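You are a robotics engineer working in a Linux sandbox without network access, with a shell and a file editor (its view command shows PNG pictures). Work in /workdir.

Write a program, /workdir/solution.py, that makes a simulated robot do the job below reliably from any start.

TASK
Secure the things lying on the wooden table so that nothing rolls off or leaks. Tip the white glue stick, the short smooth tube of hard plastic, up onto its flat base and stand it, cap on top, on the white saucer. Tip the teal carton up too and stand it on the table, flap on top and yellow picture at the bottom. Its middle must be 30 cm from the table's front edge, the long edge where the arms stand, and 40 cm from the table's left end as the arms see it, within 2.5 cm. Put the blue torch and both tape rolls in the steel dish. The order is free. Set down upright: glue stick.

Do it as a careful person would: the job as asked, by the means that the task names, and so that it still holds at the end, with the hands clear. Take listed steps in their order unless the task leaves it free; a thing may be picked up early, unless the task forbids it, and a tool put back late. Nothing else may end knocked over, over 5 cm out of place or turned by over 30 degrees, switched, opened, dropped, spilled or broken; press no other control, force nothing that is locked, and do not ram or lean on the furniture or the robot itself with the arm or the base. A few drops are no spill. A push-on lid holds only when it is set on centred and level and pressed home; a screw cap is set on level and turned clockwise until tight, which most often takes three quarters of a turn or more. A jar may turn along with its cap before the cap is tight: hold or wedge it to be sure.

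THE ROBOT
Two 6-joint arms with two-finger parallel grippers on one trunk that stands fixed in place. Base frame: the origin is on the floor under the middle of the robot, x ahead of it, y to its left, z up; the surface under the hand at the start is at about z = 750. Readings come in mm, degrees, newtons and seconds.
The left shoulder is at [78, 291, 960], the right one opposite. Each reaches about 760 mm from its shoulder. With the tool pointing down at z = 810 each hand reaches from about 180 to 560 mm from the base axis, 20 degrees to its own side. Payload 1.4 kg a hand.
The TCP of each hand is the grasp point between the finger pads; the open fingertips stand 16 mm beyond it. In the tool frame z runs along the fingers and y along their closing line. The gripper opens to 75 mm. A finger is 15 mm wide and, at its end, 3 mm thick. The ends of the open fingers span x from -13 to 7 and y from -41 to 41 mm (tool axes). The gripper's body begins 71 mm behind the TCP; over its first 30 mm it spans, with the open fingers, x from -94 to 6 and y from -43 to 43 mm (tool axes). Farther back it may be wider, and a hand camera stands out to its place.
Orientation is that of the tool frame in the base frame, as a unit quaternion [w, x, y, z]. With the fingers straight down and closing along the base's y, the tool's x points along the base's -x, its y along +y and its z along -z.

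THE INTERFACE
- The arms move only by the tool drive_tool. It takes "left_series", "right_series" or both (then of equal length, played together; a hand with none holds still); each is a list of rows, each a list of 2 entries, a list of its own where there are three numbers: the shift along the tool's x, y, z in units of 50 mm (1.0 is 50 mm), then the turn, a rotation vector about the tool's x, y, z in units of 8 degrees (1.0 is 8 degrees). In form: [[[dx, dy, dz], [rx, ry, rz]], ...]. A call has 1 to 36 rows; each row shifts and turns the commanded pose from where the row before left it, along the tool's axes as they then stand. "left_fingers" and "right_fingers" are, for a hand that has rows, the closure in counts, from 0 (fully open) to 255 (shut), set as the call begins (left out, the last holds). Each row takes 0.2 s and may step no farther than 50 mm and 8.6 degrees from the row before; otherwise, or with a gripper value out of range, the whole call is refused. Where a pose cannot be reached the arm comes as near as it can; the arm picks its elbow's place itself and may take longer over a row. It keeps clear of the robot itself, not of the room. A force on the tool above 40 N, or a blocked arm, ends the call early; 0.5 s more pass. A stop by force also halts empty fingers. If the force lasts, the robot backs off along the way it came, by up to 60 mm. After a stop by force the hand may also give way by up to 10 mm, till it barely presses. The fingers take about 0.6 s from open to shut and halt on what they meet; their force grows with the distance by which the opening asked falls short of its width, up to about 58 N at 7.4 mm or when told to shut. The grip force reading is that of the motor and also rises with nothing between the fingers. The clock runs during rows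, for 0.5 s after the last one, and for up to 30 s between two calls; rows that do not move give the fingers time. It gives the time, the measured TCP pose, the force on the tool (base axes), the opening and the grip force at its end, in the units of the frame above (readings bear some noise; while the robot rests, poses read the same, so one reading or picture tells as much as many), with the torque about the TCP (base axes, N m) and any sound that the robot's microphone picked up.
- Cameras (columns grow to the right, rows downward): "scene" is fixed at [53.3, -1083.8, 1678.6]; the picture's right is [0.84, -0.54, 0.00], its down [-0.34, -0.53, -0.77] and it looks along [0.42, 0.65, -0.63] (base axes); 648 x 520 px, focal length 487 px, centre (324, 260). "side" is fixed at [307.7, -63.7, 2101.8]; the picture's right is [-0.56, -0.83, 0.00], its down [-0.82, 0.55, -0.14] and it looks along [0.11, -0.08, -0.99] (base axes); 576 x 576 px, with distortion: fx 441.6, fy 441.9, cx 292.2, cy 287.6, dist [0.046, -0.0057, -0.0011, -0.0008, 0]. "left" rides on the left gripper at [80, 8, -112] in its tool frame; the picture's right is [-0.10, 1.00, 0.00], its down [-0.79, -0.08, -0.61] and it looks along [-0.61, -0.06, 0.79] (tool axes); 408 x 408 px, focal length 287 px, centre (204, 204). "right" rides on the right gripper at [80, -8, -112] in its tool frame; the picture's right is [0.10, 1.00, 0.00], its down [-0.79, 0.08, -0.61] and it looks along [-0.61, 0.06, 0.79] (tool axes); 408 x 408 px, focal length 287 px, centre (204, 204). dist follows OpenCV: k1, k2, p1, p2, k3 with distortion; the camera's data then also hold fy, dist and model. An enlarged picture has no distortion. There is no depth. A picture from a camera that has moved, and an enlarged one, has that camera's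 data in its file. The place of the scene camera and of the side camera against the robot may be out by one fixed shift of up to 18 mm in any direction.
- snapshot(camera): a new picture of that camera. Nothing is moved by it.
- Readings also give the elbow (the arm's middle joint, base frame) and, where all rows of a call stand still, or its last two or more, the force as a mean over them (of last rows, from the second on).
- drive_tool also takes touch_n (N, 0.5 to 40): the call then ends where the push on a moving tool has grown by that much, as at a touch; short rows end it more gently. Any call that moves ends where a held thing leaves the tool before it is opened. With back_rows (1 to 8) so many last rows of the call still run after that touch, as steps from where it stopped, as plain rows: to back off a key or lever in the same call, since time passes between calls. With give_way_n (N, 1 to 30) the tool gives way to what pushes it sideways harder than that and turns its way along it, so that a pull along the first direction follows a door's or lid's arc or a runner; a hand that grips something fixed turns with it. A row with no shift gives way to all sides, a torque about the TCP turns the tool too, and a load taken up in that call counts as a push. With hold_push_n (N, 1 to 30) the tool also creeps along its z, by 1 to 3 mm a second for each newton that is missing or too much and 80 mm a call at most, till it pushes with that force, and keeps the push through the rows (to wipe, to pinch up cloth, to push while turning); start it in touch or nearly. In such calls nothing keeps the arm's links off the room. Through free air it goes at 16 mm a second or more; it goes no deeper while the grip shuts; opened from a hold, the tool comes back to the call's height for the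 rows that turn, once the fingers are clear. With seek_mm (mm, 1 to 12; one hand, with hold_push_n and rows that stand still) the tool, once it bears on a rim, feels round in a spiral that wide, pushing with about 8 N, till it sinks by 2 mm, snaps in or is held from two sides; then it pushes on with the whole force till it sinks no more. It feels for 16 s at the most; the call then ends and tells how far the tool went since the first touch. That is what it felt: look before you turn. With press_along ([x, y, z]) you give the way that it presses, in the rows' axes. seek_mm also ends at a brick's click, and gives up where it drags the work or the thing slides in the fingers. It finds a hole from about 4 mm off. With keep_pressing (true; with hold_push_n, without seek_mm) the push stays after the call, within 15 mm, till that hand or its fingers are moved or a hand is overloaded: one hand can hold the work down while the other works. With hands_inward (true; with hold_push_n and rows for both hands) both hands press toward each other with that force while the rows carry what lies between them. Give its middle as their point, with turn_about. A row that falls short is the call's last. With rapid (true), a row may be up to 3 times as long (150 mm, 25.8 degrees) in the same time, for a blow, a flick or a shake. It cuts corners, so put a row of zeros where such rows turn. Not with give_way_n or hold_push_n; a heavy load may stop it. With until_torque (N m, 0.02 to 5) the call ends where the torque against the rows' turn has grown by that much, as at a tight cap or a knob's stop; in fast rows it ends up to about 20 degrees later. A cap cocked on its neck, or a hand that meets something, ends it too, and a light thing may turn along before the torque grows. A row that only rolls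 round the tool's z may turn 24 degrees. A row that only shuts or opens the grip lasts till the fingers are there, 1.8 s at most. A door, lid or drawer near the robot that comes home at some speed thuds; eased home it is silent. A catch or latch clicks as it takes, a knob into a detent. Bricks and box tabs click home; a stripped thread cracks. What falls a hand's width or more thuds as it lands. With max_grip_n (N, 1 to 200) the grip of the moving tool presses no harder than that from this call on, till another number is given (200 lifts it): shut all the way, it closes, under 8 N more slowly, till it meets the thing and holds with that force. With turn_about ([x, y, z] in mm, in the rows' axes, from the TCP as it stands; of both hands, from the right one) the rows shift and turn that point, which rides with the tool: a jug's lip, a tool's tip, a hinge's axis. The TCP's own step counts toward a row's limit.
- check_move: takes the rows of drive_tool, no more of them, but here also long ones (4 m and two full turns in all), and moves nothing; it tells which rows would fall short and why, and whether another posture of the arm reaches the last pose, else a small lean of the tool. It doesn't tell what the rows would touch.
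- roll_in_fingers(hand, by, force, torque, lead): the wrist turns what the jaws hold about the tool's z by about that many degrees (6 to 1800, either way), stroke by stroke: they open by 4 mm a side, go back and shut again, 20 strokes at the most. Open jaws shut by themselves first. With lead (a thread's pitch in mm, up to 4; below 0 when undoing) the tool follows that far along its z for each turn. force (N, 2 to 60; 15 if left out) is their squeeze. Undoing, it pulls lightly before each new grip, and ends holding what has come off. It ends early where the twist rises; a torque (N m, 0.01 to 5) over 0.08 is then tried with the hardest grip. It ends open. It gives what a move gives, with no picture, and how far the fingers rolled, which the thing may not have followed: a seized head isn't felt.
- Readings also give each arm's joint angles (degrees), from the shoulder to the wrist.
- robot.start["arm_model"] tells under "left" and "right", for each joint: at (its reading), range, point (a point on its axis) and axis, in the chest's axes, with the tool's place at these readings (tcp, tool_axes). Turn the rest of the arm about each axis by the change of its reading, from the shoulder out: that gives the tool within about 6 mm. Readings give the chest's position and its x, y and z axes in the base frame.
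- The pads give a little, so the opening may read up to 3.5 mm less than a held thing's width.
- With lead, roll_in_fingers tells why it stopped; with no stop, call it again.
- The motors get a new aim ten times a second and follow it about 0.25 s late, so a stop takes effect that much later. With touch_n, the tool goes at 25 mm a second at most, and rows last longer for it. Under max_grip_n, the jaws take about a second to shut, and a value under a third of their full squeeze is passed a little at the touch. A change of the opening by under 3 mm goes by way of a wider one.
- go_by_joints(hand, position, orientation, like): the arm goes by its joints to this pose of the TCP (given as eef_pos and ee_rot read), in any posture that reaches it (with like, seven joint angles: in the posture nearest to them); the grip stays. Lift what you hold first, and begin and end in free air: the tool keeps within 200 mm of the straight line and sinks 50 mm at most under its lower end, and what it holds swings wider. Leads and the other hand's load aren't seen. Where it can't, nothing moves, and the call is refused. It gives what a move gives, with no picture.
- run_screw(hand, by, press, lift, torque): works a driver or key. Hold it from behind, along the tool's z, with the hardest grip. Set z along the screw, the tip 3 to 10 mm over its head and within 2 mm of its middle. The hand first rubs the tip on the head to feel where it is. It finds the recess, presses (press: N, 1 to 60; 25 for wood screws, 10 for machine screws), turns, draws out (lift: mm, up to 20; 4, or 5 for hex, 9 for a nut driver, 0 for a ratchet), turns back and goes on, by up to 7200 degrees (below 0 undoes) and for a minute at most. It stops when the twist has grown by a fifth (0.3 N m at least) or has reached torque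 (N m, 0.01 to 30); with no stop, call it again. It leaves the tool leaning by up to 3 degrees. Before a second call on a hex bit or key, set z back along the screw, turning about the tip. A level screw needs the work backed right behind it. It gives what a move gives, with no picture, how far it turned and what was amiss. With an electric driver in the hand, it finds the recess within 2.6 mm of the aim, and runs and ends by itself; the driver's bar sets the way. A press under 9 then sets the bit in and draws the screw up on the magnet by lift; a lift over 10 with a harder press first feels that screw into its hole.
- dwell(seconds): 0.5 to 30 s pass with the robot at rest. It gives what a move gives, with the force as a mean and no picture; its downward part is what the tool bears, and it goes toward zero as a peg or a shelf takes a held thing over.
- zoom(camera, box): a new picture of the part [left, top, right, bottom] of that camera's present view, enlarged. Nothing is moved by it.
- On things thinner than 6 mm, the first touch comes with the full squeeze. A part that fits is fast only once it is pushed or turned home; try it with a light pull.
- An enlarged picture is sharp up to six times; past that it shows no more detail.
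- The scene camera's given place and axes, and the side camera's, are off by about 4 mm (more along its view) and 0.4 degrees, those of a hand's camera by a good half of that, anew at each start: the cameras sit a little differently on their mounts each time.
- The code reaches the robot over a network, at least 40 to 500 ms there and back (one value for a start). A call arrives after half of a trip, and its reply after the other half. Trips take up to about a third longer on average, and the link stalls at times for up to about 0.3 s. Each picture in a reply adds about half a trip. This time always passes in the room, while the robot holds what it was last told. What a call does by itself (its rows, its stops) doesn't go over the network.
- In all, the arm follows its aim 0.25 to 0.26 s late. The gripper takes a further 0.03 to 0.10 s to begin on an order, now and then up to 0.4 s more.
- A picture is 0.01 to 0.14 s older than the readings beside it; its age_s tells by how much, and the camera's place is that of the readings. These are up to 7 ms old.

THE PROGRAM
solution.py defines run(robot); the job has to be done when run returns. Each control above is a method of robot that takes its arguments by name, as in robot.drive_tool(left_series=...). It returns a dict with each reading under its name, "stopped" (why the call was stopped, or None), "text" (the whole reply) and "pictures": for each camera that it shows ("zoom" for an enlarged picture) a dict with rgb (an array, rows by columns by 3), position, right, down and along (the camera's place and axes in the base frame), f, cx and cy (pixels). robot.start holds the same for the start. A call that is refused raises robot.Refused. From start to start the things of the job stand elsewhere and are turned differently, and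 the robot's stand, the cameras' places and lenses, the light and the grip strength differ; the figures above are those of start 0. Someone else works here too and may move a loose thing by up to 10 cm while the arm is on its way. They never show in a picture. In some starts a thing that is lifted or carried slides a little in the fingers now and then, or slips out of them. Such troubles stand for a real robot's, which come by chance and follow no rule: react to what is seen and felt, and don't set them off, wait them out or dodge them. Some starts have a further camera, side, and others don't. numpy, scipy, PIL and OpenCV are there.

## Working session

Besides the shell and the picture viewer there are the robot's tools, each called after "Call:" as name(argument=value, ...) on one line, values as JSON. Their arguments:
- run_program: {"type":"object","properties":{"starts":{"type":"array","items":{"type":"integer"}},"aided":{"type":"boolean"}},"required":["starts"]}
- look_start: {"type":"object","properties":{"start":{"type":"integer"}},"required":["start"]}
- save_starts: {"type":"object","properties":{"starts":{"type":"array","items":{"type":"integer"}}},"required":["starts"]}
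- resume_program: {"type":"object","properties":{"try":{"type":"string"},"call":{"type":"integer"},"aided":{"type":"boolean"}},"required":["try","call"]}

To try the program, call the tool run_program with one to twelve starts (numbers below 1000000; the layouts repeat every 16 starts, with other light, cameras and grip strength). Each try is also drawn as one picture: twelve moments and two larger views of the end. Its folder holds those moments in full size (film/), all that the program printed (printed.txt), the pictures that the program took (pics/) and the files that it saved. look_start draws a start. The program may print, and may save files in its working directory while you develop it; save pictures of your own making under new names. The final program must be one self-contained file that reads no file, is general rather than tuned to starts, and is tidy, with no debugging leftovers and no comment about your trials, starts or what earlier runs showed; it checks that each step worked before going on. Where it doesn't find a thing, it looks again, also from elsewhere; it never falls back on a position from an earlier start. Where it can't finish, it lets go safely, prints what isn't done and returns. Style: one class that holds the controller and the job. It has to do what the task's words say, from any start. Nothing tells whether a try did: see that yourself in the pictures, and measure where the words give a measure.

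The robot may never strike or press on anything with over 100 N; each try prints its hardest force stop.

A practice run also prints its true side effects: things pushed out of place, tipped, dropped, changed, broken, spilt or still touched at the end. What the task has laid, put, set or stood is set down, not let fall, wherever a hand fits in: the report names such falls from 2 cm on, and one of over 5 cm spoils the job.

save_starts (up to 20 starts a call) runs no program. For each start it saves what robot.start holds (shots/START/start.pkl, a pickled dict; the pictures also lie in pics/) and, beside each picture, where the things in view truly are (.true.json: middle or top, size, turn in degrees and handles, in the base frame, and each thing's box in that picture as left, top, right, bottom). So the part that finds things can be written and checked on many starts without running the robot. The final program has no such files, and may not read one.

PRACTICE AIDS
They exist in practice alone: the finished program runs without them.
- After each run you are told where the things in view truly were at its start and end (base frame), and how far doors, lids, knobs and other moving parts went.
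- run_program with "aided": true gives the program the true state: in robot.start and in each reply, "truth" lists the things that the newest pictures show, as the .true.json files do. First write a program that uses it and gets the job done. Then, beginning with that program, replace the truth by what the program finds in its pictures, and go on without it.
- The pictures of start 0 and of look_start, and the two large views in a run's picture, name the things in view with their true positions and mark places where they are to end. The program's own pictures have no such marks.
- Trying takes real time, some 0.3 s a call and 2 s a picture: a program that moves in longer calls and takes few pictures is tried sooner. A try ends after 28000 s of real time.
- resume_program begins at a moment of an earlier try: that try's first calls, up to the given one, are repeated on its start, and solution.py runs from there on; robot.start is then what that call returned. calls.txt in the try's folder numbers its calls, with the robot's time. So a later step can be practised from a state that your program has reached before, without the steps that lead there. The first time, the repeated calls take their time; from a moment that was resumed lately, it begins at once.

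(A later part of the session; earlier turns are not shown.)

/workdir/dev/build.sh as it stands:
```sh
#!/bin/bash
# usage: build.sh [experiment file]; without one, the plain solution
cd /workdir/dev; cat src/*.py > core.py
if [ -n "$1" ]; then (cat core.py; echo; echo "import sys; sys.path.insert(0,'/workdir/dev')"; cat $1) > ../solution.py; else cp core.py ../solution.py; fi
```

View /workdir/pics/t.png

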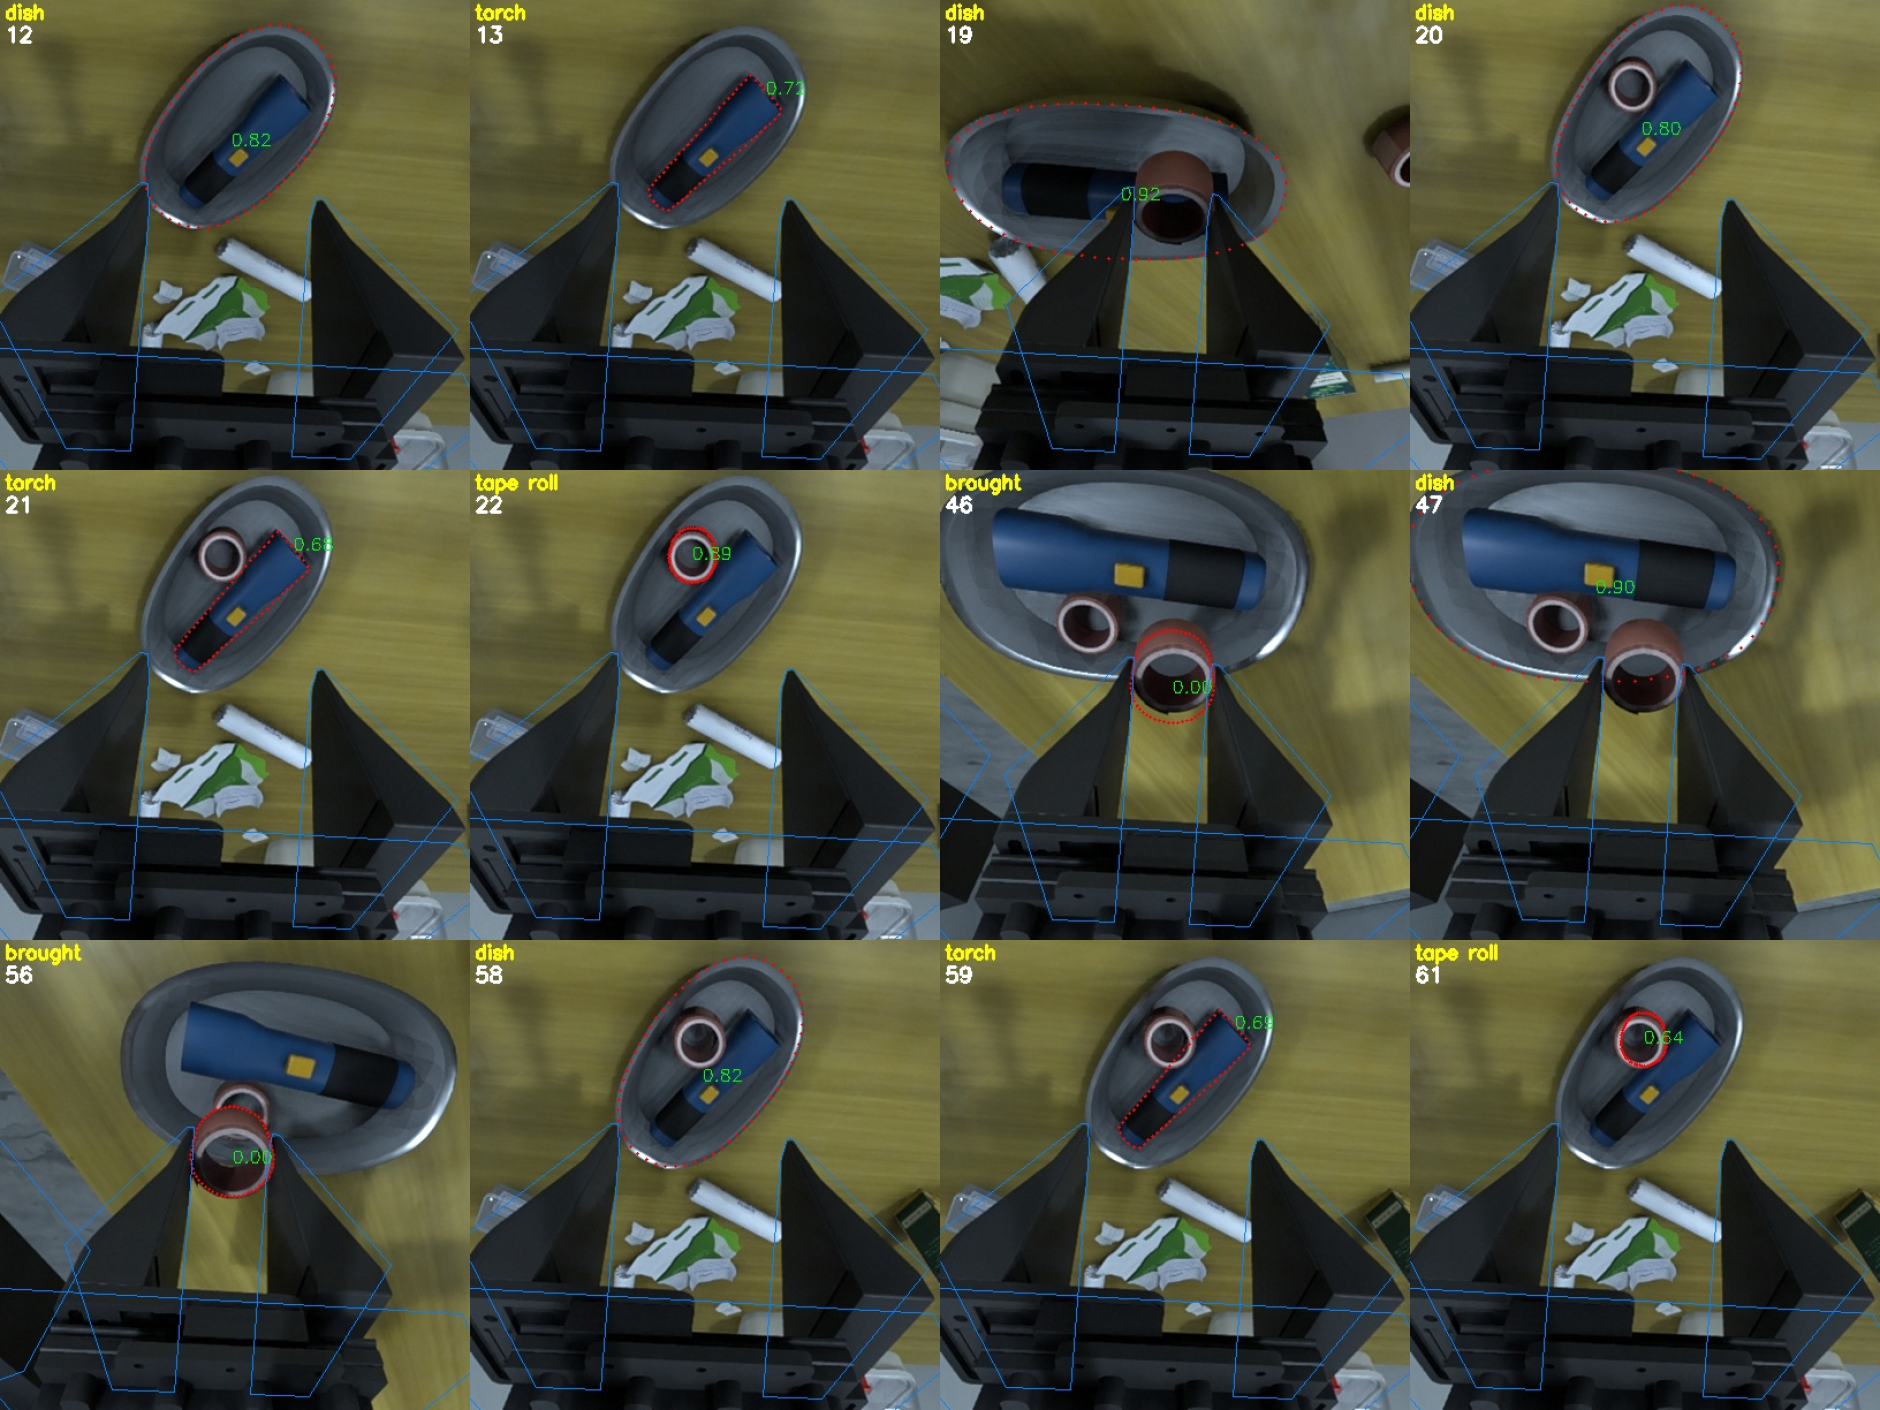

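```bash
cd /workdir/dev; ./build.sh; cp core.py core37.py; wc -l core.py ../solution.py; cat src/60_plan.py
```

```text
  1576 core.py
  1576 ../solution.py
  3152 total

    # ---------------------------------------------------------------- planning

    @staticmethod
    def finger_points(opening, way):
        """Points on the edges of one finger."""
        return np.array([(x, way * (opening / 2 + y), z)
                         for z, back, thickness in FINGER for x in (back, 7) for y in (0, thickness)])

    def hand_points(self, opening):
        """Points on the fingers, their slides, the gripper's body and the camera, in the tool frame."""
        slides = product((-90, -64, -16), np.outer([-1, 1], [opening / 2, opening / 2 + 28]).ravel(), [-58])
        body = product((-94, -69, -44, -19, 6), (-43, -22, 0, 22, 43), [-69])
        neck = [(-76, 0, -120), (-44, -32, -120), (-44, 32, -120), (20, 0, -113), (50, 0, -113)]
        camera = product((77, 99), (-19, 19), (-109, -131))
        return np.vstack([*(self.finger_points(opening, way) for way in (-1, 1)), *slides, *body, *neck, *camera])

    def heights(self, without=None):
        """The height of everything on the table, widened by each of the gaps."""
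        top = cv2.resize(self.clutter, MAP[:1:-1], interpolation=cv2.INTER_NEAREST)
        for thing in self.things:
            if thing.pose is None or thing is without:
                continue
            # Between each two rings, a round back is built up in three steps.
            rings = self.carry(thing.pose, thing.corners).reshape(-1, 32, 3)
            rings = rings[:, rings[0, :, 2].argsort()]
            slabs = [(pair[:, low:].reshape(-1, 3), pair[:, high, 2].max())
                     for pair in np.stack([rings[:-1], rings[1:]], 1) for low, high in ((0, 22), (22, 26), (26, 31))]
            if thing is self.torch:
                switch = self.carry(thing.pose, SWITCH)
                slabs.append((switch, switch[:, 2].max()))
            slabs.sort(key=lambda slab: slab[1])
            if thing.hollow:
                rings = np.vstack([np.linspace(*pair, 9) for pair in zip(thing.hollow, thing.hollow[1:])])
                section = np.c_[self.ring(thing.power), np.zeros(32)]
                slabs = [(self.carry(thing.pose, section * ring), TABLE + ring[2]) for ring in rings]
            layer = np.zeros_like(top)
            for points, height in slabs:
                cv2.fillConvexPoly(layer, cv2.convexHull(np.int32(np.round(points[:, 1::-1] - MAP[1::-1]))), height)
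            top = np.maximum(top, layer)
        layers = []
        for step in np.diff(GAPS, prepend=0):
            top = cv2.dilate(top, cv2.getStructuringElement(cv2.MORPH_ELLIPSE, (2 * step + 1,) * 2))
            layers.append(top)
        return cv2.merge(layers)

    def gaps(self, heights, points):
        """How far points are from the things on the table, as far as the gaps tell it."""
        return np.minimum(np.float32(GAPS), points[..., 2:] - self.on_map(heights, points)).max(-1)

    def room(self, side, joints, points, heights, sink=0.0):
        """The least distance of these points of the hand, and of the wrist, from things, table and the robot's body."""
        def cloud(tool, links):
            wrist = links[:, 2:, None] + 42 * BALL[BALL[:, 2] <= 0]
            return np.float32(np.concatenate([self.carry(tool, points), wrist.reshape(len(joints), -1, 3)], 1))

        def off_body(at):
            shoulder = np.hypot(at[..., 0] - SHOULDER[0], at[..., 1] - SHOULDER[1] * SIDES[side]) - SHOULDER_RADIUS
            return np.minimum(np.maximum(at[..., 0] - STAND_FRONT, at[..., 2] - STAND_TOP),
                              np.maximum(shoulder, at[..., 2] - SHOULDER[2] - SHOULDER_RADIUS))

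        world = cloud(self.tool_at(side, joints), self.links(side, joints))
        # The robot also keeps a margin from itself, and goes by its readings for that.
        body = np.minimum(off_body(world) - 6, off_body(cloud(*self.forward(side, joints))) - 10)
        world[..., 2] -= sink
        # The fingertips may come close to the table, since that is how they reach round a thing.
        table = world[..., 2] - TABLE - 2
        table[:, :len(points)] += 10 * ((points[:, 2] > -30) & (abs(points[:, 0]) < 30))
        return np.min([self.gaps(heights, world), body, table], (0, 2))

    def fitness(self, side, tools, away, opening, heights, ample):
        """How well an arm can work at each pose and open its hand a given way off it: 1 is good, 0 is barely."""
        shape = tools.shape[:-2]
        stops = [self.joints_for(side, poses.reshape(-1, 4, 4)) for poses in (tools, self.pose(away) @ tools)]
        score = np.minimum((np.minimum(stops[0][1], stops[1][1]) - 2) / 7, 1.2)
        for (joints, _), points in zip(stops, map(self.hand_points, (opening, OPENING))):
            left = np.flatnonzero(score > 0)
            for part in np.array_split(left, len(left) // 4000 + 1) if len(left) else ():
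                score[part] = np.minimum(score[part], self.room(side, joints[part], points, heights) / ample)
        return score.reshape(shape)

    def way_out(self, thing, poses, tools):
        """The hand comes to and leaves a low thing from above, and a tall one along the fingers."""
        tall = np.ptp(self.carry(poses, thing.corners[::4])[..., 2], axis=-1) > 65
        return np.where(tall[..., None], -55 * tools[..., :3, 2], LIFT * Z)

    def on_switch(self, thing, grasps):
        """With which of these grasps a finger may come to bear on the switch of a torch that has rolled."""
        finger = self.carry(grasps, self.finger_points(30, 1))
        abreast = (finger[..., 2] > SWITCH[:, 2].min()) & (finger[..., 2] < SWITCH[:, 2].max())
        return thing.rolled & (abreast & (np.linalg.norm(finger[..., :2], axis=-1) < 26)).any(-1)

    def grasps(self, thing, grips):
        """Ways to grip the thing as it rests, in its own frame, with the width gripped and a liking for each."""
        spin, tilt, grip = np.array(list(product(np.arange(0, 360, thing.repeat), np.arange(-180, 180, 5),
                                                 range(len(grips))))).T
        local = (self.pose(np.take(grips, grip)[:, None] * Z, spin[:, None] * Z)
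                 @ self.pose(turn=tilt[:, None] * X) @ self.pose(turn=-90 * Z))
        tools = thing.pose @ local
        lean = np.degrees(np.arccos(np.clip(-tools[:, 2, 2], -1, 1)))
        corners = self.carry(thing.pose, thing.corners)[:, 2]
        lowest = self.carry(tools, self.finger_points(0, 1))[..., 2].min(1)
        near = abs(thing.skin[:, 2] - grips[0]) < 12
        underside = np.maximum(corners.min(), tools[:, 2, 3] - thing.skin[near, :2].max() - 0.5)
        tools[:, 2, 3] += np.maximum(underside + thing.lowest - lowest, 0)
        local = np.linalg.inv(thing.pose) @ tools
        skin = self.carry(np.linalg.inv(local), thing.skin)
        behind = ((skin[..., 0] > -100) & (skin[..., 0] < 14) & (skin[..., 2] < -58)).any(1)
        at_camera = np.linalg.norm(skin - [88, 0, -120], axis=-1).min(1) < 32
        steepest = 80 if np.ptp(corners) > 65 else 26 if thing in self.rolls else 46
        keep = (abs(tools[:, 2, 1]) < 0.06) & (lean < steepest) & ~(behind | at_camera | self.on_switch(thing, local))
        liking = -0.08 * grip - 0.003 * abs(grips[0] - thing.grips[0]) - 0.15 * (lean / 40) ** 2
        return local[keep], np.ptp(skin[:, near, 1], axis=1)[keep], liking[keep]

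    def carton_goal(self):
        return self.carry(self.corner, np.array([[CARTON_FROM_FRONT, -CARTON_FROM_LEFT, 0]]))[0]

    def resting(self, thing):
        """The thing's pose with its place and heading taken out."""
        return min(thing.rests, key=lambda rest: abs(rest[2, :3] - thing.pose[2, :3]).sum())

    def aside(self, poses):
        """How far the torch keeps off the dish's middle line in these poses, at its head and its thinner tail."""
        slant, offset = np.moveaxis((np.linalg.inv(self.dish.pose) @ poses)[..., 1, 2:], -1, 0)
        head, tail = (abs(offset) + z * slant * np.sign(offset) for z in (35, -29))
        return np.minimum(head, tail + 3)

    def crowds(self, poses):
        """In which of these poses the torch leaves too little room for a roll that has yet to go in the dish."""
        return (self.aside(poses) < 7.5) & (not all(map(self.is_done, self.rolls)))

    def goals(self, thing, heights):
        """Poses in which the thing may end, and what each is worth."""
        headings = self.pose(turn=np.arange(0, 360, 10)[:, None] * Z)
        if thing is self.carton or thing is self.stick:
            middle = self.carton_goal() if thing is self.carton else self.saucer.pose[:3, 3] + 5 * Z
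            shifts = np.r_[[[0, 0, 0]], np.c_[9 * self.ring(2, 6), np.zeros(6)]]
            poses = (self.pose(middle + shifts + thing.length / 2 * Z)[:, None] @ headings).reshape(-1, 4, 4)
            free = self.gaps(heights, self.carry(poses, thing.skin) + 12 * Z).min(1)
            return poses, np.minimum(free / 8, 1.2) - 0.03 * np.linalg.norm(poses[:, :2, 3] - middle[:2], axis=1)
        # The torch lies along one side of the dish and the rolls along the other, a finger apart.
        if thing is self.torch:
            slots = np.array(list(product((-4, 0, 4), (-14, -12, -9, -5, 0, 5, 9, 12, 14), [0])))
            headings = self.pose(turn=np.array([-6, -3, 0, 3, 6, 174, 177, 180, 183, 186])[:, None] * Z)
        else:
            slots = np.array(list(product((-52, -42, -35, -29, -24, -18, 18, 24, 29, 35, 42, 52),
                                          (-27, -24, -21, -17, -9, 0, 9, 17, 21, 24, 27), [0])))
            headings = headings[::2]
        poses = self.dish.pose @ self.pose(slots + 4 * Z)[:, None] @ headings @ self.resting(thing)
        if thing is self.torch:
            worth = 0.4 + 0.07 * self.aside(poses) - self.crowds(poses)
        else:
            worth = 1.3 - 0.025 * abs(abs(slots[:, [0]]) - 29) - 0.015 * abs(abs(slots[:, [1]]) - 23)
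        others = [other for other in self.rolls if other is not thing and self.is_done(other)]
        if others and not self.is_done(self.torch):
            lane = (others[0].pose - self.dish.pose)[:3, 3] @ self.dish.pose[:3, 1]
            worth = worth - 0.5 * ((slots[:, [1]] * lane < 0) != (thing is self.torch))
        # A thing that grazes the dish's wall or a neighbour still slides into place.
        skin = self.carry(poses, thing.skin - 3 * thing.normals)
        skin[..., 2] -= 2.5
        rise, near = np.moveaxis(np.maximum(self.on_map(heights, skin)[..., :2] - skin[..., 2:], 0).max(2), -1, 0)
        poses[..., 2, 3] += np.maximum(rise - 12, 0)
        worth = worth - 0.035 * rise - 0.008 * near
        for failed in thing.failed_goals:
            worth -= 0.4 * (np.linalg.norm((poses - failed)[..., :2, 3], axis=-1) < 15)
        best = np.argsort(-worth.max(1))[:10]
        return poses[best].reshape(-1, 4, 4), worth[best].ravel()

    def stopovers(self, thing, heights):
        """Free poses on the table where the thing can be laid down to be gripped anew."""
        spots = np.array(list(product(range(70, 400, 30), range(-690, -60, 30), [0])))
        headings = self.pose(turn=np.arange(0, 360, 15)[:, None] * Z)
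        rest = thing.rests[0] if thing.pose[2, 2] < -0.9 else self.resting(thing)
        poses = (self.corner @ self.pose(spots)[:, None] @ headings @ rest).reshape(-1, 4, 4)
        skin = self.carry(poses, thing.skin[::3])
        skin[..., 2] = TABLE
        elsewhere = np.linalg.norm((poses - thing.pose)[:, :3, 3], axis=1) > 40
        return poses[elsewhere & (self.gaps(heights, skin).min(1) >= GAPS[-1]) & (self.on_table(skin).min(1) > 45)]

    def openings(self, width, tight=False):
        return min(width + (8 if tight else 20), OPENING)

    def vessel_for(self, thing):
        return self.saucer if thing is self.stick else self.dish if thing in (self.torch, *self.rolls) else None

    def hems_in(self, thing, goal):
        """Whether the thing would stand in the way of picking up another one."""
        return goal[2, 2] > 0.98 and thing.length > 65 and any(
            np.linalg.norm((other.pose - goal)[:2, 3]) < 150
            for other in self.undone() if other is not thing and other.pose is not None)

    def plan(self, thing):
        """The thing's next move; one that is hard to get at is taken with the fingers barely open, or by an end."""
        if thing.pose is None or (self.vessel_for(thing) or thing).pose is None:
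            return None
        moves = [self.plan_with(thing, thing.grips, self.inside(self.dish, thing.pose[:3, 3]))]
        if moves[0] is None or moves[0].ease < 0.4:
            end = thing.length * np.array([0.33, 0.42])
            moves += [self.plan_with(thing, grips, True) for grips in (thing.grips, -end, end)]
        return max(filter(None, moves), key=lambda move: move.value, default=None)

    def plan_with(self, thing, grips, tight):
        """The best move with one of these grips: to the goal or, where no one grasp serves well, to a stopover."""
        heights = self.heights(thing)
        grasps, widths, liking = self.grasps(thing, grips)
        goals, worth = self.goals(thing, heights)
        if not len(grasps):
            return None

        def rate(side, poses, chosen, tight=False):
            tools = poses[:, None] @ grasps[chosen]
            return self.fitness(side, tools, self.way_out(thing, poses[:, None], tools),
                                self.openings(widths.max(), tight) - 2 * tight, heights, 4 if tight else 8)

        def best_of(values, count):
            return np.argsort(-values)[:max(1, min(count, (values > 0).sum()))]

        everything, moves, picks, ends = np.arange(len(grasps)), [], {}, {}
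        for side in SIDES:
            # The fingers have to be clear when nearly shut too, so that they take nothing else along.
            picks[side] = np.min([rate(side, thing.pose[None], everything, narrow)[0] for narrow in {tight, True}], 0)
            for tried, failed in thing.failed_grips:
                change = abs(thing.pose @ grasps - failed)[:, :3] / [0.2, 0.2, 0.2, 20]
                picks[side] -= 0.35 * (tried == side) * (change.max((1, 2)) < 1)
            ends[side] = np.minimum(rate(side, goals, everything, self.vessel_for(thing) is self.dish), 1.2)
            ends[side] = np.minimum(ends[side], worth[:, None]) + 0.1 * np.minimum(ends[side], worth[:, None].max())
            least = np.minimum(picks[side], ends[side])
            values = np.where(least > 0, least + liking + 0.1 * (picks[side] + worth[:, None]), -9)
            goal, grasp = np.unravel_index(values.argmax(), values.shape)
            moves.append((values.max(), side, grasp, goals[goal], True))
        if max(move[0] for move in moves) < 0.75 and thing.detours < MOST_DETOURS:
            spots = self.stopovers(thing, heights)
            onward = np.full(len(spots), -9.0)
            for side in SIDES:
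                end = ends[side].max(0)
                chosen = best_of(np.where(end > 0, end + liking, 0), 20)
                least = np.minimum(rate(side, spots, chosen), end[chosen])
                onward = np.maximum(onward, np.where(least > 0, least + liking[chosen], -9).max(1))
            spots, onward = spots[onward > -9], onward[onward > -9]
            for side in SIDES if len(spots) else ():
                chosen = best_of(np.where(picks[side] > 0, picks[side] + liking, 0), 20)
                least = np.minimum(rate(side, spots, chosen), picks[side][chosen])
                change = spots - thing.pose
                values = (np.minimum(np.where(least > 0, least + liking[chosen], -9), onward[:, None] + 0.2)
                          + (0.3 * onward - 0.0004 * np.linalg.norm(change[:, :3, 3], axis=1)
                             - 0.02 * np.linalg.norm(change[:, :3, :3], axis=(1, 2)))[:, None] - 0.6)
                spot, grasp = np.unravel_index(values.argmax(), values.shape)
                moves.append((values.max(), side, chosen[grasp], spots[spot], False))
        value, side, grasp, goal, final = max(moves, key=lambda move: move[0])
        if value < -3:
            return None
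        return SimpleNamespace(thing=thing, side=side, grasp=grasps[grasp], width=widths[grasp], tight=tight,
                               origin=thing.pose, goal=goal, final=final, heights=heights,
                               ease=picks[side][grasp], value=value - self.hems_in(thing, goal))

    def is_done(self, thing):
        if thing.pose is None:
            return False
        middle, upright = thing.pose[:3, 3], thing.pose[2, 2] > 0.98
        if thing is self.carton:
            return upright and np.linalg.norm((middle - self.carton_goal())[:2]) < 18
        if thing is self.stick:
            return upright and self.inside(self.saucer, middle, 35)
        return self.inside(self.dish, middle, 14) and middle[2] < self.floor(middle) + self.resting(thing)[2, 3] + 12
```

```bash
cd /workdir/dev; cat src/70_job.py
```

```text
    # ---------------------------------------------------------------- keeping track of the things

    def hide_robot(self, shot):
        """Mark the parts of a picture that the robot may hide."""
        shot.hidden, ball = [], 55 * BALL
        for side in [shot.camera] if shot.camera in SIDES else SIDES:
            opening = self.reading[side + "_width"]
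            parts = [self.finger_points(opening, way) for way in (-1, 1)]
            if side == shot.camera:
                parts.append(np.array(list(product((-94, -6), (-70, 70), (-58, -71)))))
                shot.hidden.append(np.array(list(product((0, STAND_FRONT), range(-400, 401, 25), (TABLE, STAND_TOP)))))
            else:
                links = self.links(side, self.joints(side))
                starts = np.r_[links[:1] - 90 * Z, links]
                shot.hidden += [np.r_[start + ball, end + ball] for start, end in zip(starts, links)]
                points = self.hand_points(opening)
                parts.append(np.r_[points[points[:, 2] < -50], ball - [HAND_OFFSET, 0, HAND]])
            shot.hidden += [self.carry(self.tool(side), part) for part in parts]
        return shot

    def look(self, side):
        """A hand's whole picture, which also refines its arm's calibration."""
        shot = self.picture(side)
        sight = SimpleNamespace(**vars(shot))
        self.learn_from(sight)
        del sight.rgb
        self.place_camera(shot)
        return self.hide_robot(shot)

    def close_up(self, camera, thing, reach=150):
        """An enlarged picture of what is within a reach of a thing."""
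        whole, place = self.view(camera), thing.pose[:3, 3] + 25 * Z
        middle, half = self.project(whole, place), whole.f * reach / np.linalg.norm(place - whole.pose[:3, 3])
        return self.hide_robot(self.picture(camera, np.r_[middle - half, middle + half]))

    def look_at(self, place, unlike=None):
        """A hand's picture of a place on the table: from above if it can be, or else from far off an earlier one."""
        heights = self.heights()
        views = np.array([self.looking_down([*place, TABLE + 50], lean, heading) @ self.pose([20, 0, -distance])
                          for distance, lean, heading in product((130, 90), (0, 20, 35), (0, -40, 40))])
        fits = {}
        for side in SIDES:
            fits[side] = np.minimum(self.fitness(side, views, 10 * Z, OPENING, heights, 12), 1)
            fits[side] -= 1e-4 * np.linalg.norm(self.tool(side)[:2, 3] - place)
            if unlike:
                apart = np.linalg.norm((views @ self.mount(side) - unlike.pose)[:, :3, 3], axis=1)
                fits[side] += 0.003 * apart * (fits[side] > 0.4)
        side = max(SIDES, key=lambda side: fits[side].max())
        if fits[side].max() < 0.35:
            raise self.Trouble("no hand gets over the place to be looked at")
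        self.go_over(side, views[fits[side].argmax()], heights)
        return self.look(side)

    def recheck(self, shot, thing):
        """A thing's pose and match from a hand's picture or else the scene camera's; no match if the robot hides it."""
        if self.share_seen(shot, thing, thing.pose) < 0.4:
            shot = self.close_up("scene", thing)
        if self.share_seen(shot, thing, thing.pose) < 0.4:
            return thing.pose, None
        return self.confirm(shot, thing, thing.pose)

    def note(self, thing, pose):
        """Take down a thing's pose; what lies in the dish goes along with it."""
        if thing is self.dish and thing.pose is not None:
            pose = pose @ self.pose(turn=180 * Z * (pose[:3, 0] @ thing.pose[:3, 0] < 0))
            for content in list(filter(self.is_done, (self.torch, *self.rolls))):
                content.pose = pose @ np.linalg.inv(thing.pose) @ content.pose
        thing.pose = pose

    def find(self, shot, thing):
        """Look for a thing where it was and then anywhere in the picture; returns whether it is found."""
        twins = [roll.pose[:3, 3] for roll in self.rolls
                 if thing in self.rolls and roll is not thing and roll.pose is not None]
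        # The dish's wall hides what lies in it from afar; that counts as found unless its like is seen outside.
        afar = shot.camera not in SIDES
        stowed = afar and self.vessel_for(thing) is self.dish and self.is_done(thing)

        def allowed(points):
            free = ~(stowed & self.inside(self.dish, points, -10))
            free &= ~((thing is self.stick) & self.inside(self.saucer, points))
            for twin in twins:
                free = free & (np.linalg.norm((points - twin)[..., :2], axis=-1) > 28)
            return free

        pose, match = None, 0.0
        if not (thing.pose is None or stowed or self.on_saucer(thing, thing.pose)):
            pose, match = self.confirm(shot, thing, thing.pose)
        if match < SURE:
            other, better = self.search(shot, thing, allowed)
            if stowed:
                return better < SURE
            if better > max(match + 0.1, thing.least):
                pose, match = other, better
        # A pose that is known from close by is better than one from afar.
        if match >= SEEN and not (afar and thing.pose is not None and self.drift(thing, pose) < 13):
            self.note(thing, pose)
        return match >= SEEN

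    def examine(self, shot, thing):
        """Find a thing anew in a hand's picture, and see from a second side whether it lies propped up on another."""
        before = thing.pose
        self.find(shot, thing)
        if abs(thing.pose[2, 2]) > 0.9 or self.on_saucer(thing, thing.pose):
            return
        self.park(shot.camera)
        shots = [shot, self.close_up("scene", thing)]
        fits = [self.refine(shots, thing, self.pose(10 * Z) @ guess, propped=True) for guess in (before, thing.pose)]
        pose, match = max(fits, key=lambda fit: fit[1])
        if match > SURE and pose[2, 3] > self.floor(pose[:3, 3]) + self.resting(thing)[2, 3] + 4:
            thing.pose = pose

    def look_over(self):
        """Bring every thing's pose up to date from above; what isn't seen there is sought with the hands."""
        for side in SIDES:
            self.park(side)
        overview = self.hide_robot(self.survey())
        order = self.things[:2] + sorted(self.things[2:], key=self.is_done)
        lost = [thing for thing in order if not self.find(overview, thing)]
        self.map_clutter(overview, lost)
        for thing in lost:
            if not self.seek(thing) and thing.pose is not None:
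                thing.lose(thing.pose)
        for thing in self.things:
            if thing.pose is not None and thing.lost_at is not None:
                thing.lost_at = None
                with suppress(self.Trouble):
                    self.examine(self.look_at(thing.pose[:2, 3]), thing)
        self.map_clutter(overview, [])

    def inspect_saucer(self):
        """See from three sides whether the glue stick stands or lies on the saucer; returns whether it is there."""
        shots = [self.close_up("scene", self.saucer, 100)]
        for _ in range(2):
            side = self.look_at(self.saucer.pose[:2, 3], shots[-1] if shots[1:] else None).camera
            shots.append(self.close_up(side, self.saucer, 100))
        pose, match = self.search_saucer(shots)
        if match >= SEEN:
            self.stick.pose = pose
        return match >= SEEN

    def seek(self, thing):
        """Look for a thing with the hands' cameras, first over the place where it was; returns whether it is seen."""
        last = thing.lost_at if thing.pose is None else thing.pose
        places = [pose[:2, 3] for pose in (last, self.dish.pose) if pose is not None]
        places += [(self.corner[0, 3] + x, y) for x in (70, 220) for y in (220, 70, -80, -230)]
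        if thing is self.stick and last is not None and self.inside(self.saucer, last[:3, 3], -60):
            with suppress(self.Trouble):
                if self.inspect_saucer():
                    return True
        for place in places if thing.hunts < 2 else ():
            with suppress(self.Trouble):
                if self.find(self.look_at(place), thing):
                    return True
        thing.hunts += 1
        return False

    # ---------------------------------------------------------------- moving one thing

    def go_over(self, side, tool, heights, load=None):
        """Bring one hand to a pose in free air, with the other out of its way."""
        for other in SIDES.keys() - {side}:
            self.park(other)
        self.travel(side, self.joints_for(side, tool)[0], heights, load)

    def holds(self, move):
        return abs(self.reading[move.side + "_width"] + 1.5 - move.width) < 6

    def pick(self, move):
        """Check from close by that the thing is still there, then grip and lift it."""
        side, thing = move.side, move.thing
        away = self.way_out(thing, thing.pose, thing.pose @ move.grasp)
        self.set_fingers(side, OPENING)
        self.go_over(side, self.pose(away) @ thing.pose @ move.grasp, self.heights())
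        shot = self.look(side)
        if self.on_saucer(thing, thing.pose):
            pose, match = self.pose(self.shift_of(self.saucer, shot)) @ thing.pose, None
        else:
            pose, match = self.recheck(shot, thing)
        if match is not None and (match < SEEN or self.drift(thing, pose) > 17):
            self.examine(shot, thing)
            raise self.Trouble(f"the {thing.name} isn't where it was")
        thing.pose = move.origin = pose
        thing.rolled = thing is self.torch and self.is_rolled(shot)
        if self.on_switch(thing, move.grasp):
            raise self.Trouble("the torch's switch is in the fingers' way")
        tool = pose @ move.grasp
        self.set_fingers(side, self.openings(move.width, move.tight))
        left = self.close_in(side, tool, away / np.linalg.norm(away), 44, 0)
        if (self.settle(side, tool) if left is None else left) > 6:
            raise self.Trouble(f"the fingers don't get round the {thing.name}")
        self.set_fingers(side, 0, thing.squeeze)
        if not self.holds(move):
            raise self.Trouble(f"the fingers missed the {thing.name}")
        thing.held, self.bias[side] = True, np.zeros(6)
        self.straight(side, self.pose(LIFT * Z) @ tool)
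        self.settle(side, self.pose(LIFT * Z) @ tool, 4)

    def bring(self, move, goal):
        """Carry the held thing over a pose."""
        load = self.carry(np.linalg.inv(move.grasp), move.thing.skin[::2])
        self.go_over(move.side, self.pose(LIFT * Z) @ goal @ move.grasp, move.heights, load)
        if not self.holds(move):
            raise self.Trouble(f"the {move.thing.name} slipped")
        move.thing.pose = self.tool(move.side) @ np.linalg.inv(move.grasp)

    def shift_of(self, vessel, shot):
        """Look whether the dish or saucer under the hand is still there; returns a small shift to follow."""
        pose, match = self.recheck(shot, vessel)
        if match is None:
            return np.zeros(3)
        if match < 0.8 * SEEN or self.drift(vessel, pose) > 16:
            raise self.Trouble(f"the {vessel.name} isn't where it was")
        return 0.6 * (pose - vessel.pose)[:3, 3] * (match > SURE)

    def set_down(self, move, goal, leeway=np.inf):
        """Lower the held thing until it bears on something, at most a leeway above the goal, and let go of it."""
        side, thing = move.side, move.thing
        in_dish = self.inside(self.dish, goal[:3, 3])
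        left = self.close_in(side, goal @ move.grasp, Z, 42 if in_dish else 28, -20)
        if left is None or left > leeway or not self.holds(move):
            raise self.Trouble(f"the {thing.name} doesn't come to rest where it should")
        self.bias[side] = np.zeros(6)
        self.straight(side, self.tool(side))
        self.set_fingers(side, self.openings(move.width, in_dish))
        thing.held, thing.pose = False, goal.copy()
        thing.pose[2, 3] = self.floor(goal[:3, 3]) + self.resting(thing)[2, 3]
        tool = self.tool(side)
        self.straight(side, self.pose(self.way_out(thing, goal, tool)) @ tool)
        self.set_fingers(side, OPENING)

    def inspect_dish(self):
        """See from close by how the things have come to rest in the dish."""
        shot = self.look_at(self.dish.pose[:2, 3])
        if self.find(shot, self.dish):
            for thing in list(filter(self.is_done, (self.torch, *self.rolls))):
                if not self.find(shot, thing):
                    thing.lose(thing.pose)

    def make(self, move):
        """Carry out a planned move."""
        thing, goal = move.thing, move.goal
        vessel = self.vessel_for(thing) if move.final else None
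        thing.detours += self.is_done(thing) or not move.final
        self.pick(move)
        self.bring(move, goal)
        shot = self.look(move.side)
        if vessel:
            goal = self.pose(self.shift_of(vessel, shot)) @ goal
        self.set_down(move, goal, 18 if vessel is self.dish else 14)
        if vessel is self.dish:
            self.inspect_dish()

    def recover(self, move):
        """After a trouble, put what is still held back or else down where it is, and get the hand up and open."""
        side, thing = move.side, move.thing
        thing.failed_grips.append((side, move.origin @ move.grasp))
        if thing.held and self.holds(move):
            thing.failed_goals.append(move.goal)
        self.bias[side] = np.zeros(6)
        for back in (True, True, False):
            with suppress(self.Trouble):
                if thing.held and self.holds(move):
                    pose = self.tool(side) @ np.linalg.inv(move.grasp)
                    height = self.carry(pose, thing.corners)[:, 2].min() - TABLE
                    if back:
                        self.straight(side, self.pose(max(LIFT - height, 10) * Z) @ self.tool(side))
                        self.bring(move, move.origin)
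                    self.set_down(move, move.origin if back else self.pose(-height * Z) @ pose)
                    return
        if thing.held:
            thing.lose(self.tool(side))
        with suppress(self.Trouble):
            self.set_fingers(side, self.reading[side + "_width"] + 14)
            tool = self.tool(side)
            if tool[2, 3] < (move.origin @ move.grasp)[2, 3] + LIFT - 10:
                self.straight(side, self.pose(self.way_out(thing, move.origin, tool)) @ tool)
            self.set_fingers(side, OPENING)

    # ---------------------------------------------------------------- the job

    def get_ready(self):
        for side in SIDES:
            self.jump(side, READY)
            self.follow(side, PARKED)
        self.overview = self.hide_robot(self.survey())
        self.calibrate()
        self.find_corner(self.overview)
        self.overview = self.view("scene")

    def undone(self):
        return [thing for thing in (self.torch, *self.rolls, self.carton, self.stick) if not self.is_done(thing)]

    def next_move(self):
        """The first good move; the things that can topple come late, and those that keep failing last."""
        torch, moves = self.torch, []
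        again = [torch] if self.is_done(torch) and self.crowds(torch.pose) and torch.detours < MOST_DETOURS else []
        order = sorted(again + self.undone(), key=lambda thing: len(thing.failed_grips) // 4)
        for move in filter(None, map(self.plan, order)):
            moves.append(move)
            if move.value > (0.55 if move.final else 0.15):
                break
        return max(moves, key=lambda move: move.value, default=None)

    def work(self):
        try:
            self.get_ready()
            for count in range(MOST_MOVES + 1):
                move = None
                try:
                    self.look_over()
                    move = self.next_move() if count < MOST_MOVES else None
                    if move is None:
                        break
                    self.make(move)
                except self.Trouble as trouble:
                    print(f"Trouble: {trouble}.")
                    if move:
                        self.recover(move)
            for side in SIDES:
                self.park(side)
        except self.Trouble as trouble:
            print(f"Giving up: {trouble}.")
        undone = ", ".join(thing.name for thing in self.undone())
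        print(f"Not done: {undone}." if undone else "All is done.")


def run(robot):
    TableJob(robot).work()
```

```bash
cd /workdir/dev; cat src/00_head.py; cat t74.py; cat t21.py; ls /workdir/runs | tail -20
```

```text
"""Stand up the glue stick and the carton, and put the torch and the tape rolls in the dish.

The arms and the scene camera are first calibrated against each other on the grain of the table.
Then each thing is found by its outline, moved along a planned route, and looked at again.
Lengths are in mm and angles in degrees.  A pose is a 4 x 4 matrix in the base frame.
"""
from contextlib import suppress
from itertools import product
from types import SimpleNamespace

import cv2
import numpy as np
from scipy.optimize import least_squares
from scipy.spatial.transform import Rotation

X, Y, Z = np.eye(3)
BALL = np.array([step / np.linalg.norm(step) for step in product((-1, 0, 1), repeat=3) if any(step)])
TABLE, TABLE_THICKNESS = 750.0, 14.0
CARTON_FROM_FRONT, CARTON_FROM_LEFT = 300.0, 400.0

# The arms: link lengths, each hand camera's place and axes in the tool frame, and the joints' friction.
SIDES = {"left": 1, "right": -1}
SHOULDER = np.array([60.0, 300.0, 960.0])
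UPPER_ARM, FOREARM, ELBOW_KINK = 264.0, 252.24, 13.76
WRIST, HAND, HAND_OFFSET = 74.0, 166.3, 44.0
CAMERA_AT, CAMERA_RIGHT, CAMERA_ALONG = (79.6, 7.7, -111.3), (-0.0974, 0.9952, 0.0), (-0.6091, -0.0596, 0.7909)
FINGERTIPS = np.array([[6.3, -39, 16], [6.3, 39, 16]])
OPENING = 75.0
FRICTION = np.array([0.2, 0.6, 0.35, 0.28, 0.33, 0.28])
STAND_FRONT, STAND_TOP, SHOULDER_RADIUS = 159.0, 854.0, 57.0
PARKED = np.array([-100.0, -25.0, 80.0, 80.0, 90.0, 0.0])
READY = np.array([-10.0, -5.0, 100.0, 80.0, 90.0, 0.0])

# A finger's flaring shape from its tip to its root: z, the least x and the thickness, in the tool frame.
FINGER = ((16, -6, 3), (8, -13, 4), (0, -20, 6), (-10, -27, 10), (-20, -36, 14), (-31, -47, 18), (-41, -60, 22),
          (-47, -75, 24), (-52, -92, 28))

# An arm's errors are the zeros of its joints, and a shift and a turn each of its shoulder and of its camera.
USUAL_ERRORS = np.array([0, 0.75, 0, 0, 0, 0] + [0, 0, 0, 0, -1.1, 0] + [0] * 6)
ERRORS_SPREAD = np.array([1, 1, 1, 4, 4, 4] + [15, 15, 15, 0.3, 0.4, 0.1] + [2.5] * 3 + [0.25] * 3)

# Where the left hand looks from to calibrate itself (x, y, z, lean, heading); the right one mirrors it.
LOOKOUTS = ((380, 200, 930, 0, 0), (450, 240, 910, 0, -85), (400, 70, 910, 0, 35),
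            (510, 60, 920, 28, -45), (500, 130, 910, 18, 55), (370, 150, 900, -12, -25))

# The part of the table's plane that is mapped: least x, least y, depth, width.
MAP = (150.0, -560.0, 660, 1040)

# The wood's colour in a picture that has no colour cast.
WOOD = np.array([67.0, 64.0, 35.0])

# The gaps that are told apart between the hand and a thing, and how high a thing is lifted.
GAPS, LIFT = (1, 4, 8, 14), 52.0

# The most moves to try in all, and the most for one thing that only prepare another move.
MOST_MOVES, MOST_DETOURS = 22, 4

# The least match with a picture for a thing to count as seen, and as surely seen.
SEEN, SURE = 0.5, 0.72

# The things, each with its z along its axis, towards the cap, flap or head.
#   rings: z and the two half widths of the outer shape; power: 2 for a round section, more for a square one
#   hollow: half widths and height over the table, from the rim in to the floor
#   colours: what its outline is filled with, the telling one first; bands: from z, to z, colour, least share
#   rests: turn about z, tilt of z from the vertical and height of the middle, for each way it can rest
#   repeat: the turn about z after which it is gripped the same; grips: where along z
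#   lowest: the fingertips' least height over what it rests on; squeeze: in N
#   yellow: the z below which it looks like the wood; least: the match that a new find needs
SHAPES = {
    "glue stick": dict(rings=[(-40.8, 10, 10), (40.8, 10, 10)], colours=("pale", "grey"),
                       bands=[(-38, 38, "pale", 0.8)],
                       rests=[(0, 90, 10), (0, 0, 40.8)], repeat=15, grips=(6, -2), lowest=2, squeeze=20, least=0.77),
    "carton": dict(rings=[(-71, 29, 21), (71, 29, 21)], power=60, colours=("teal", "grey", "cool"),
                   bands=[(48, 68, "teal", 0.6), (18, 45, "cool", 0.6), (-40, -15, "cool", 0.5),
                          (71.01, 72, "teal", 0.4), (-72, -71.01, "unteal", 0.7)],
                   rests=[(90, 90, 21), (0, 90, 29), (0, 0, 71), (0, 180, 71)], repeat=90, grips=(0, 14, 30),
                   lowest=5, squeeze=25, yellow=-42, least=0.7),
    "torch": dict(rings=[(-65, 14, 14), (20, 15, 15), (35, 18, 18), (65, 18, 18)], colours=("blue", "teal", "dark"),
                  bands=[(15, 60, "blue", 0.6), (-48, -18, "dark", 0.7)],
                  rests=[(0, 88, 17)], repeat=90, grips=(-19, -26), lowest=7, squeeze=30, least=0.58),
    "tape roll": dict(rings=[(-12.5, 16.5, 16.5), (-10, 17.7, 17.7), (10, 17.7, 17.7), (12.5, 16.5, 16.5)],
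                      colours=("pink", "pale"),
                      bands=[(-11, 11, "pink", 0.85), (12.6, 13, "grey", 0.7), (-13, -12.6, "grey", 0.7)],
                      rests=[(0, 0, 12.5), (0, 90, 18)], repeat=15, grips=(0,), lowest=11, squeeze=15, least=0.65),
    "dish": dict(rings=[(35, 92, 54.5), (38, 91, 53.5)], power=2.3, colours=("grey", "blue", "pink"),
                 bands=[(38.01, 39, "unwood", 0.9)], rests=[(0, 0, 0)], least=0.65,
                 hollow=[(92, 54.5, 39), (85, 49.5, 38), (73, 44.5, 4)]),
    "saucer": dict(rings=[(15.5, 60, 60), (17.5, 60, 60)], colours=("pale",), bands=[(17.51, 18, "pale", 0.9)],
                   rests=[(0, 0, 0)], least=0.7, hollow=[(60, 60, 18), (44, 44, 14), (34, 34, 5)]),
}

# The corners of a box round the torch's switch, which the fingers keep off, and where it shows if it is on top.
SWITCH = np.array(list(product((-22, 22), (-12, 12), (-8, 14))))
SWITCH_TOP = np.array(list(product([-17], range(-5, 6), range(-1, 8))))

import sys; sys.path.insert(0,'dev')
from t21 import *
def boxd(j,P):
    L=abs((P-j.carton.pose[:3,3])@j.carton.pose[:3,:3])-[29,21,71]; return np.linalg.norm(np.maximum(L,0),axis=-1).min()
rng=np.random.default_rng(0)
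for s in map(int,sys.argv[1:]):
    j=setup(s); out=f'{s}:'; t0=time.time()
    for k in range(14):
        m=j.next_move()
        if m is None: break
        t=m.thing; a=t.pose@m.grasp; lean=np.degrees(np.arccos(-a[2,2]))
        out+=f' {t.name[:3]}:{m.side[0]}{m.value:.2f}/{lean:.0f}'+('' if m.final else '>')
        if t is not j.carton and j.is_done(j.carton):
            ds=[]
            for p in (m.origin,m.goal):
                L=j.links(m.side,j.joints_for(m.side,p@m.grasp)[0]); ax=(L[4]-L[3])/65; u=np.cross(ax,Z); u/=np.linalg.norm(u); v=np.cross(ax,u)
                cyl=np.vstack([L[3]+tt*ax+30*(j.ring(2)@np.array([u,v])) for tt in range(20,91,10)])
                ds.append((boxd(j,np.linspace(L[1],L[2],20))-40,boxd(j,np.linspace(L[2],L[3],8))-35,boxd(j,cyl)))
            out+=str(np.min(ds,0))
        t.detours+=not m.final; t.pose=m.goal.copy(); t.pose[2,3]=j.floor(m.goal[:3,3])+j.resting(t)[2,3]
    print(out,[t.name for t in j.undone()],'%.0fs'%(time.time()-t0),flush=True)
import sys; sys.path.insert(0,'dev')
from core import *
import pickle,json,time
np.set_printoptions(precision=0,suppress=True,linewidth=200)
def setup(s):
    d=pickle.load(open(f'shots/{s}/start.pkl','rb')); j=TableJob(SimpleNamespace(start=d)); j.clutter=np.zeros((330,520),np.float32); R=[]
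    for t in json.load(open(f'shots/{s}/pics/000_scene.true.json'))['things']+json.load(open(f'shots/{s}/pics/000_side.true.json'))['things']:
        n=t['name']; at=lambda th,c,y:setattr(th,'pose',j.pose([*c[:2],750],y*Z)@th.rests[0])
        if n=='table top': j.corner=j.pose(np.array(t['top'])+[-465,600,0])
        if 'centre' not in t: continue
        c=np.array(t['centre'])
        if n=='glue stick': at(j.stick,c-[4.25,0,0],180)
        if n=='saucer': at(j.saucer,c,0)
        if n=='steel dressing dish': at(j.dish,c,t['yaw'])
        if n=='pocket torch': at(j.torch,c,t['yaw'])
        if n=='cough syrup carton': at(j.carton,c,90)
        if n=='plaster tape roll' and tuple(c) not in R: at(j.rolls[len(R)],c,0); R.append(tuple(c))
        if 'corners' in t: cv2.fillConvexPoly(j.clutter,np.int32((np.array(t['corners'])[:,1::-1]-MAP[1::-1])/2),t['top_z']+10)
    return j
if __name__=='__main__':
  for s in map(int,sys.argv[1:]):
    j=setup(s); out=f'{s}:'; t0=time.time()
    for t in [j.torch,*j.rolls,j.carton,j.stick]:
        for k in range(4):
            m=j.plan(t)
            if m is None: out+=f' {t.name[:5]} NONE'; break
            a=t.pose@m.grasp; lean=np.degrees(np.arccos(-a[2,2]))*np.sign(-a[2,0])
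            out+=f' {t.name[:3]}:{m.side[0]}{m.value:.2f}/{lean:.0f}'+('' if m.final else f'>{m.goal[:2,3]}')
            t.pose=m.goal
            if m.final:
                if t in j.rolls+[j.torch]: out+=str((np.linalg.inv(j.dish.pose)@t.pose)[:3,3])
                break
    print(out,'%.0fs'%(time.time()-t0))
041_start172
041_start174
042_start160
042_start162
042_start163
042_start164
042_start172
042_start174
043_start255208
043_start278506
043_start340979
043_start443294
043_start714614
043_start982561
048_start160
048_start162
048_start163
048_start164
048_start172
048_start278506
```

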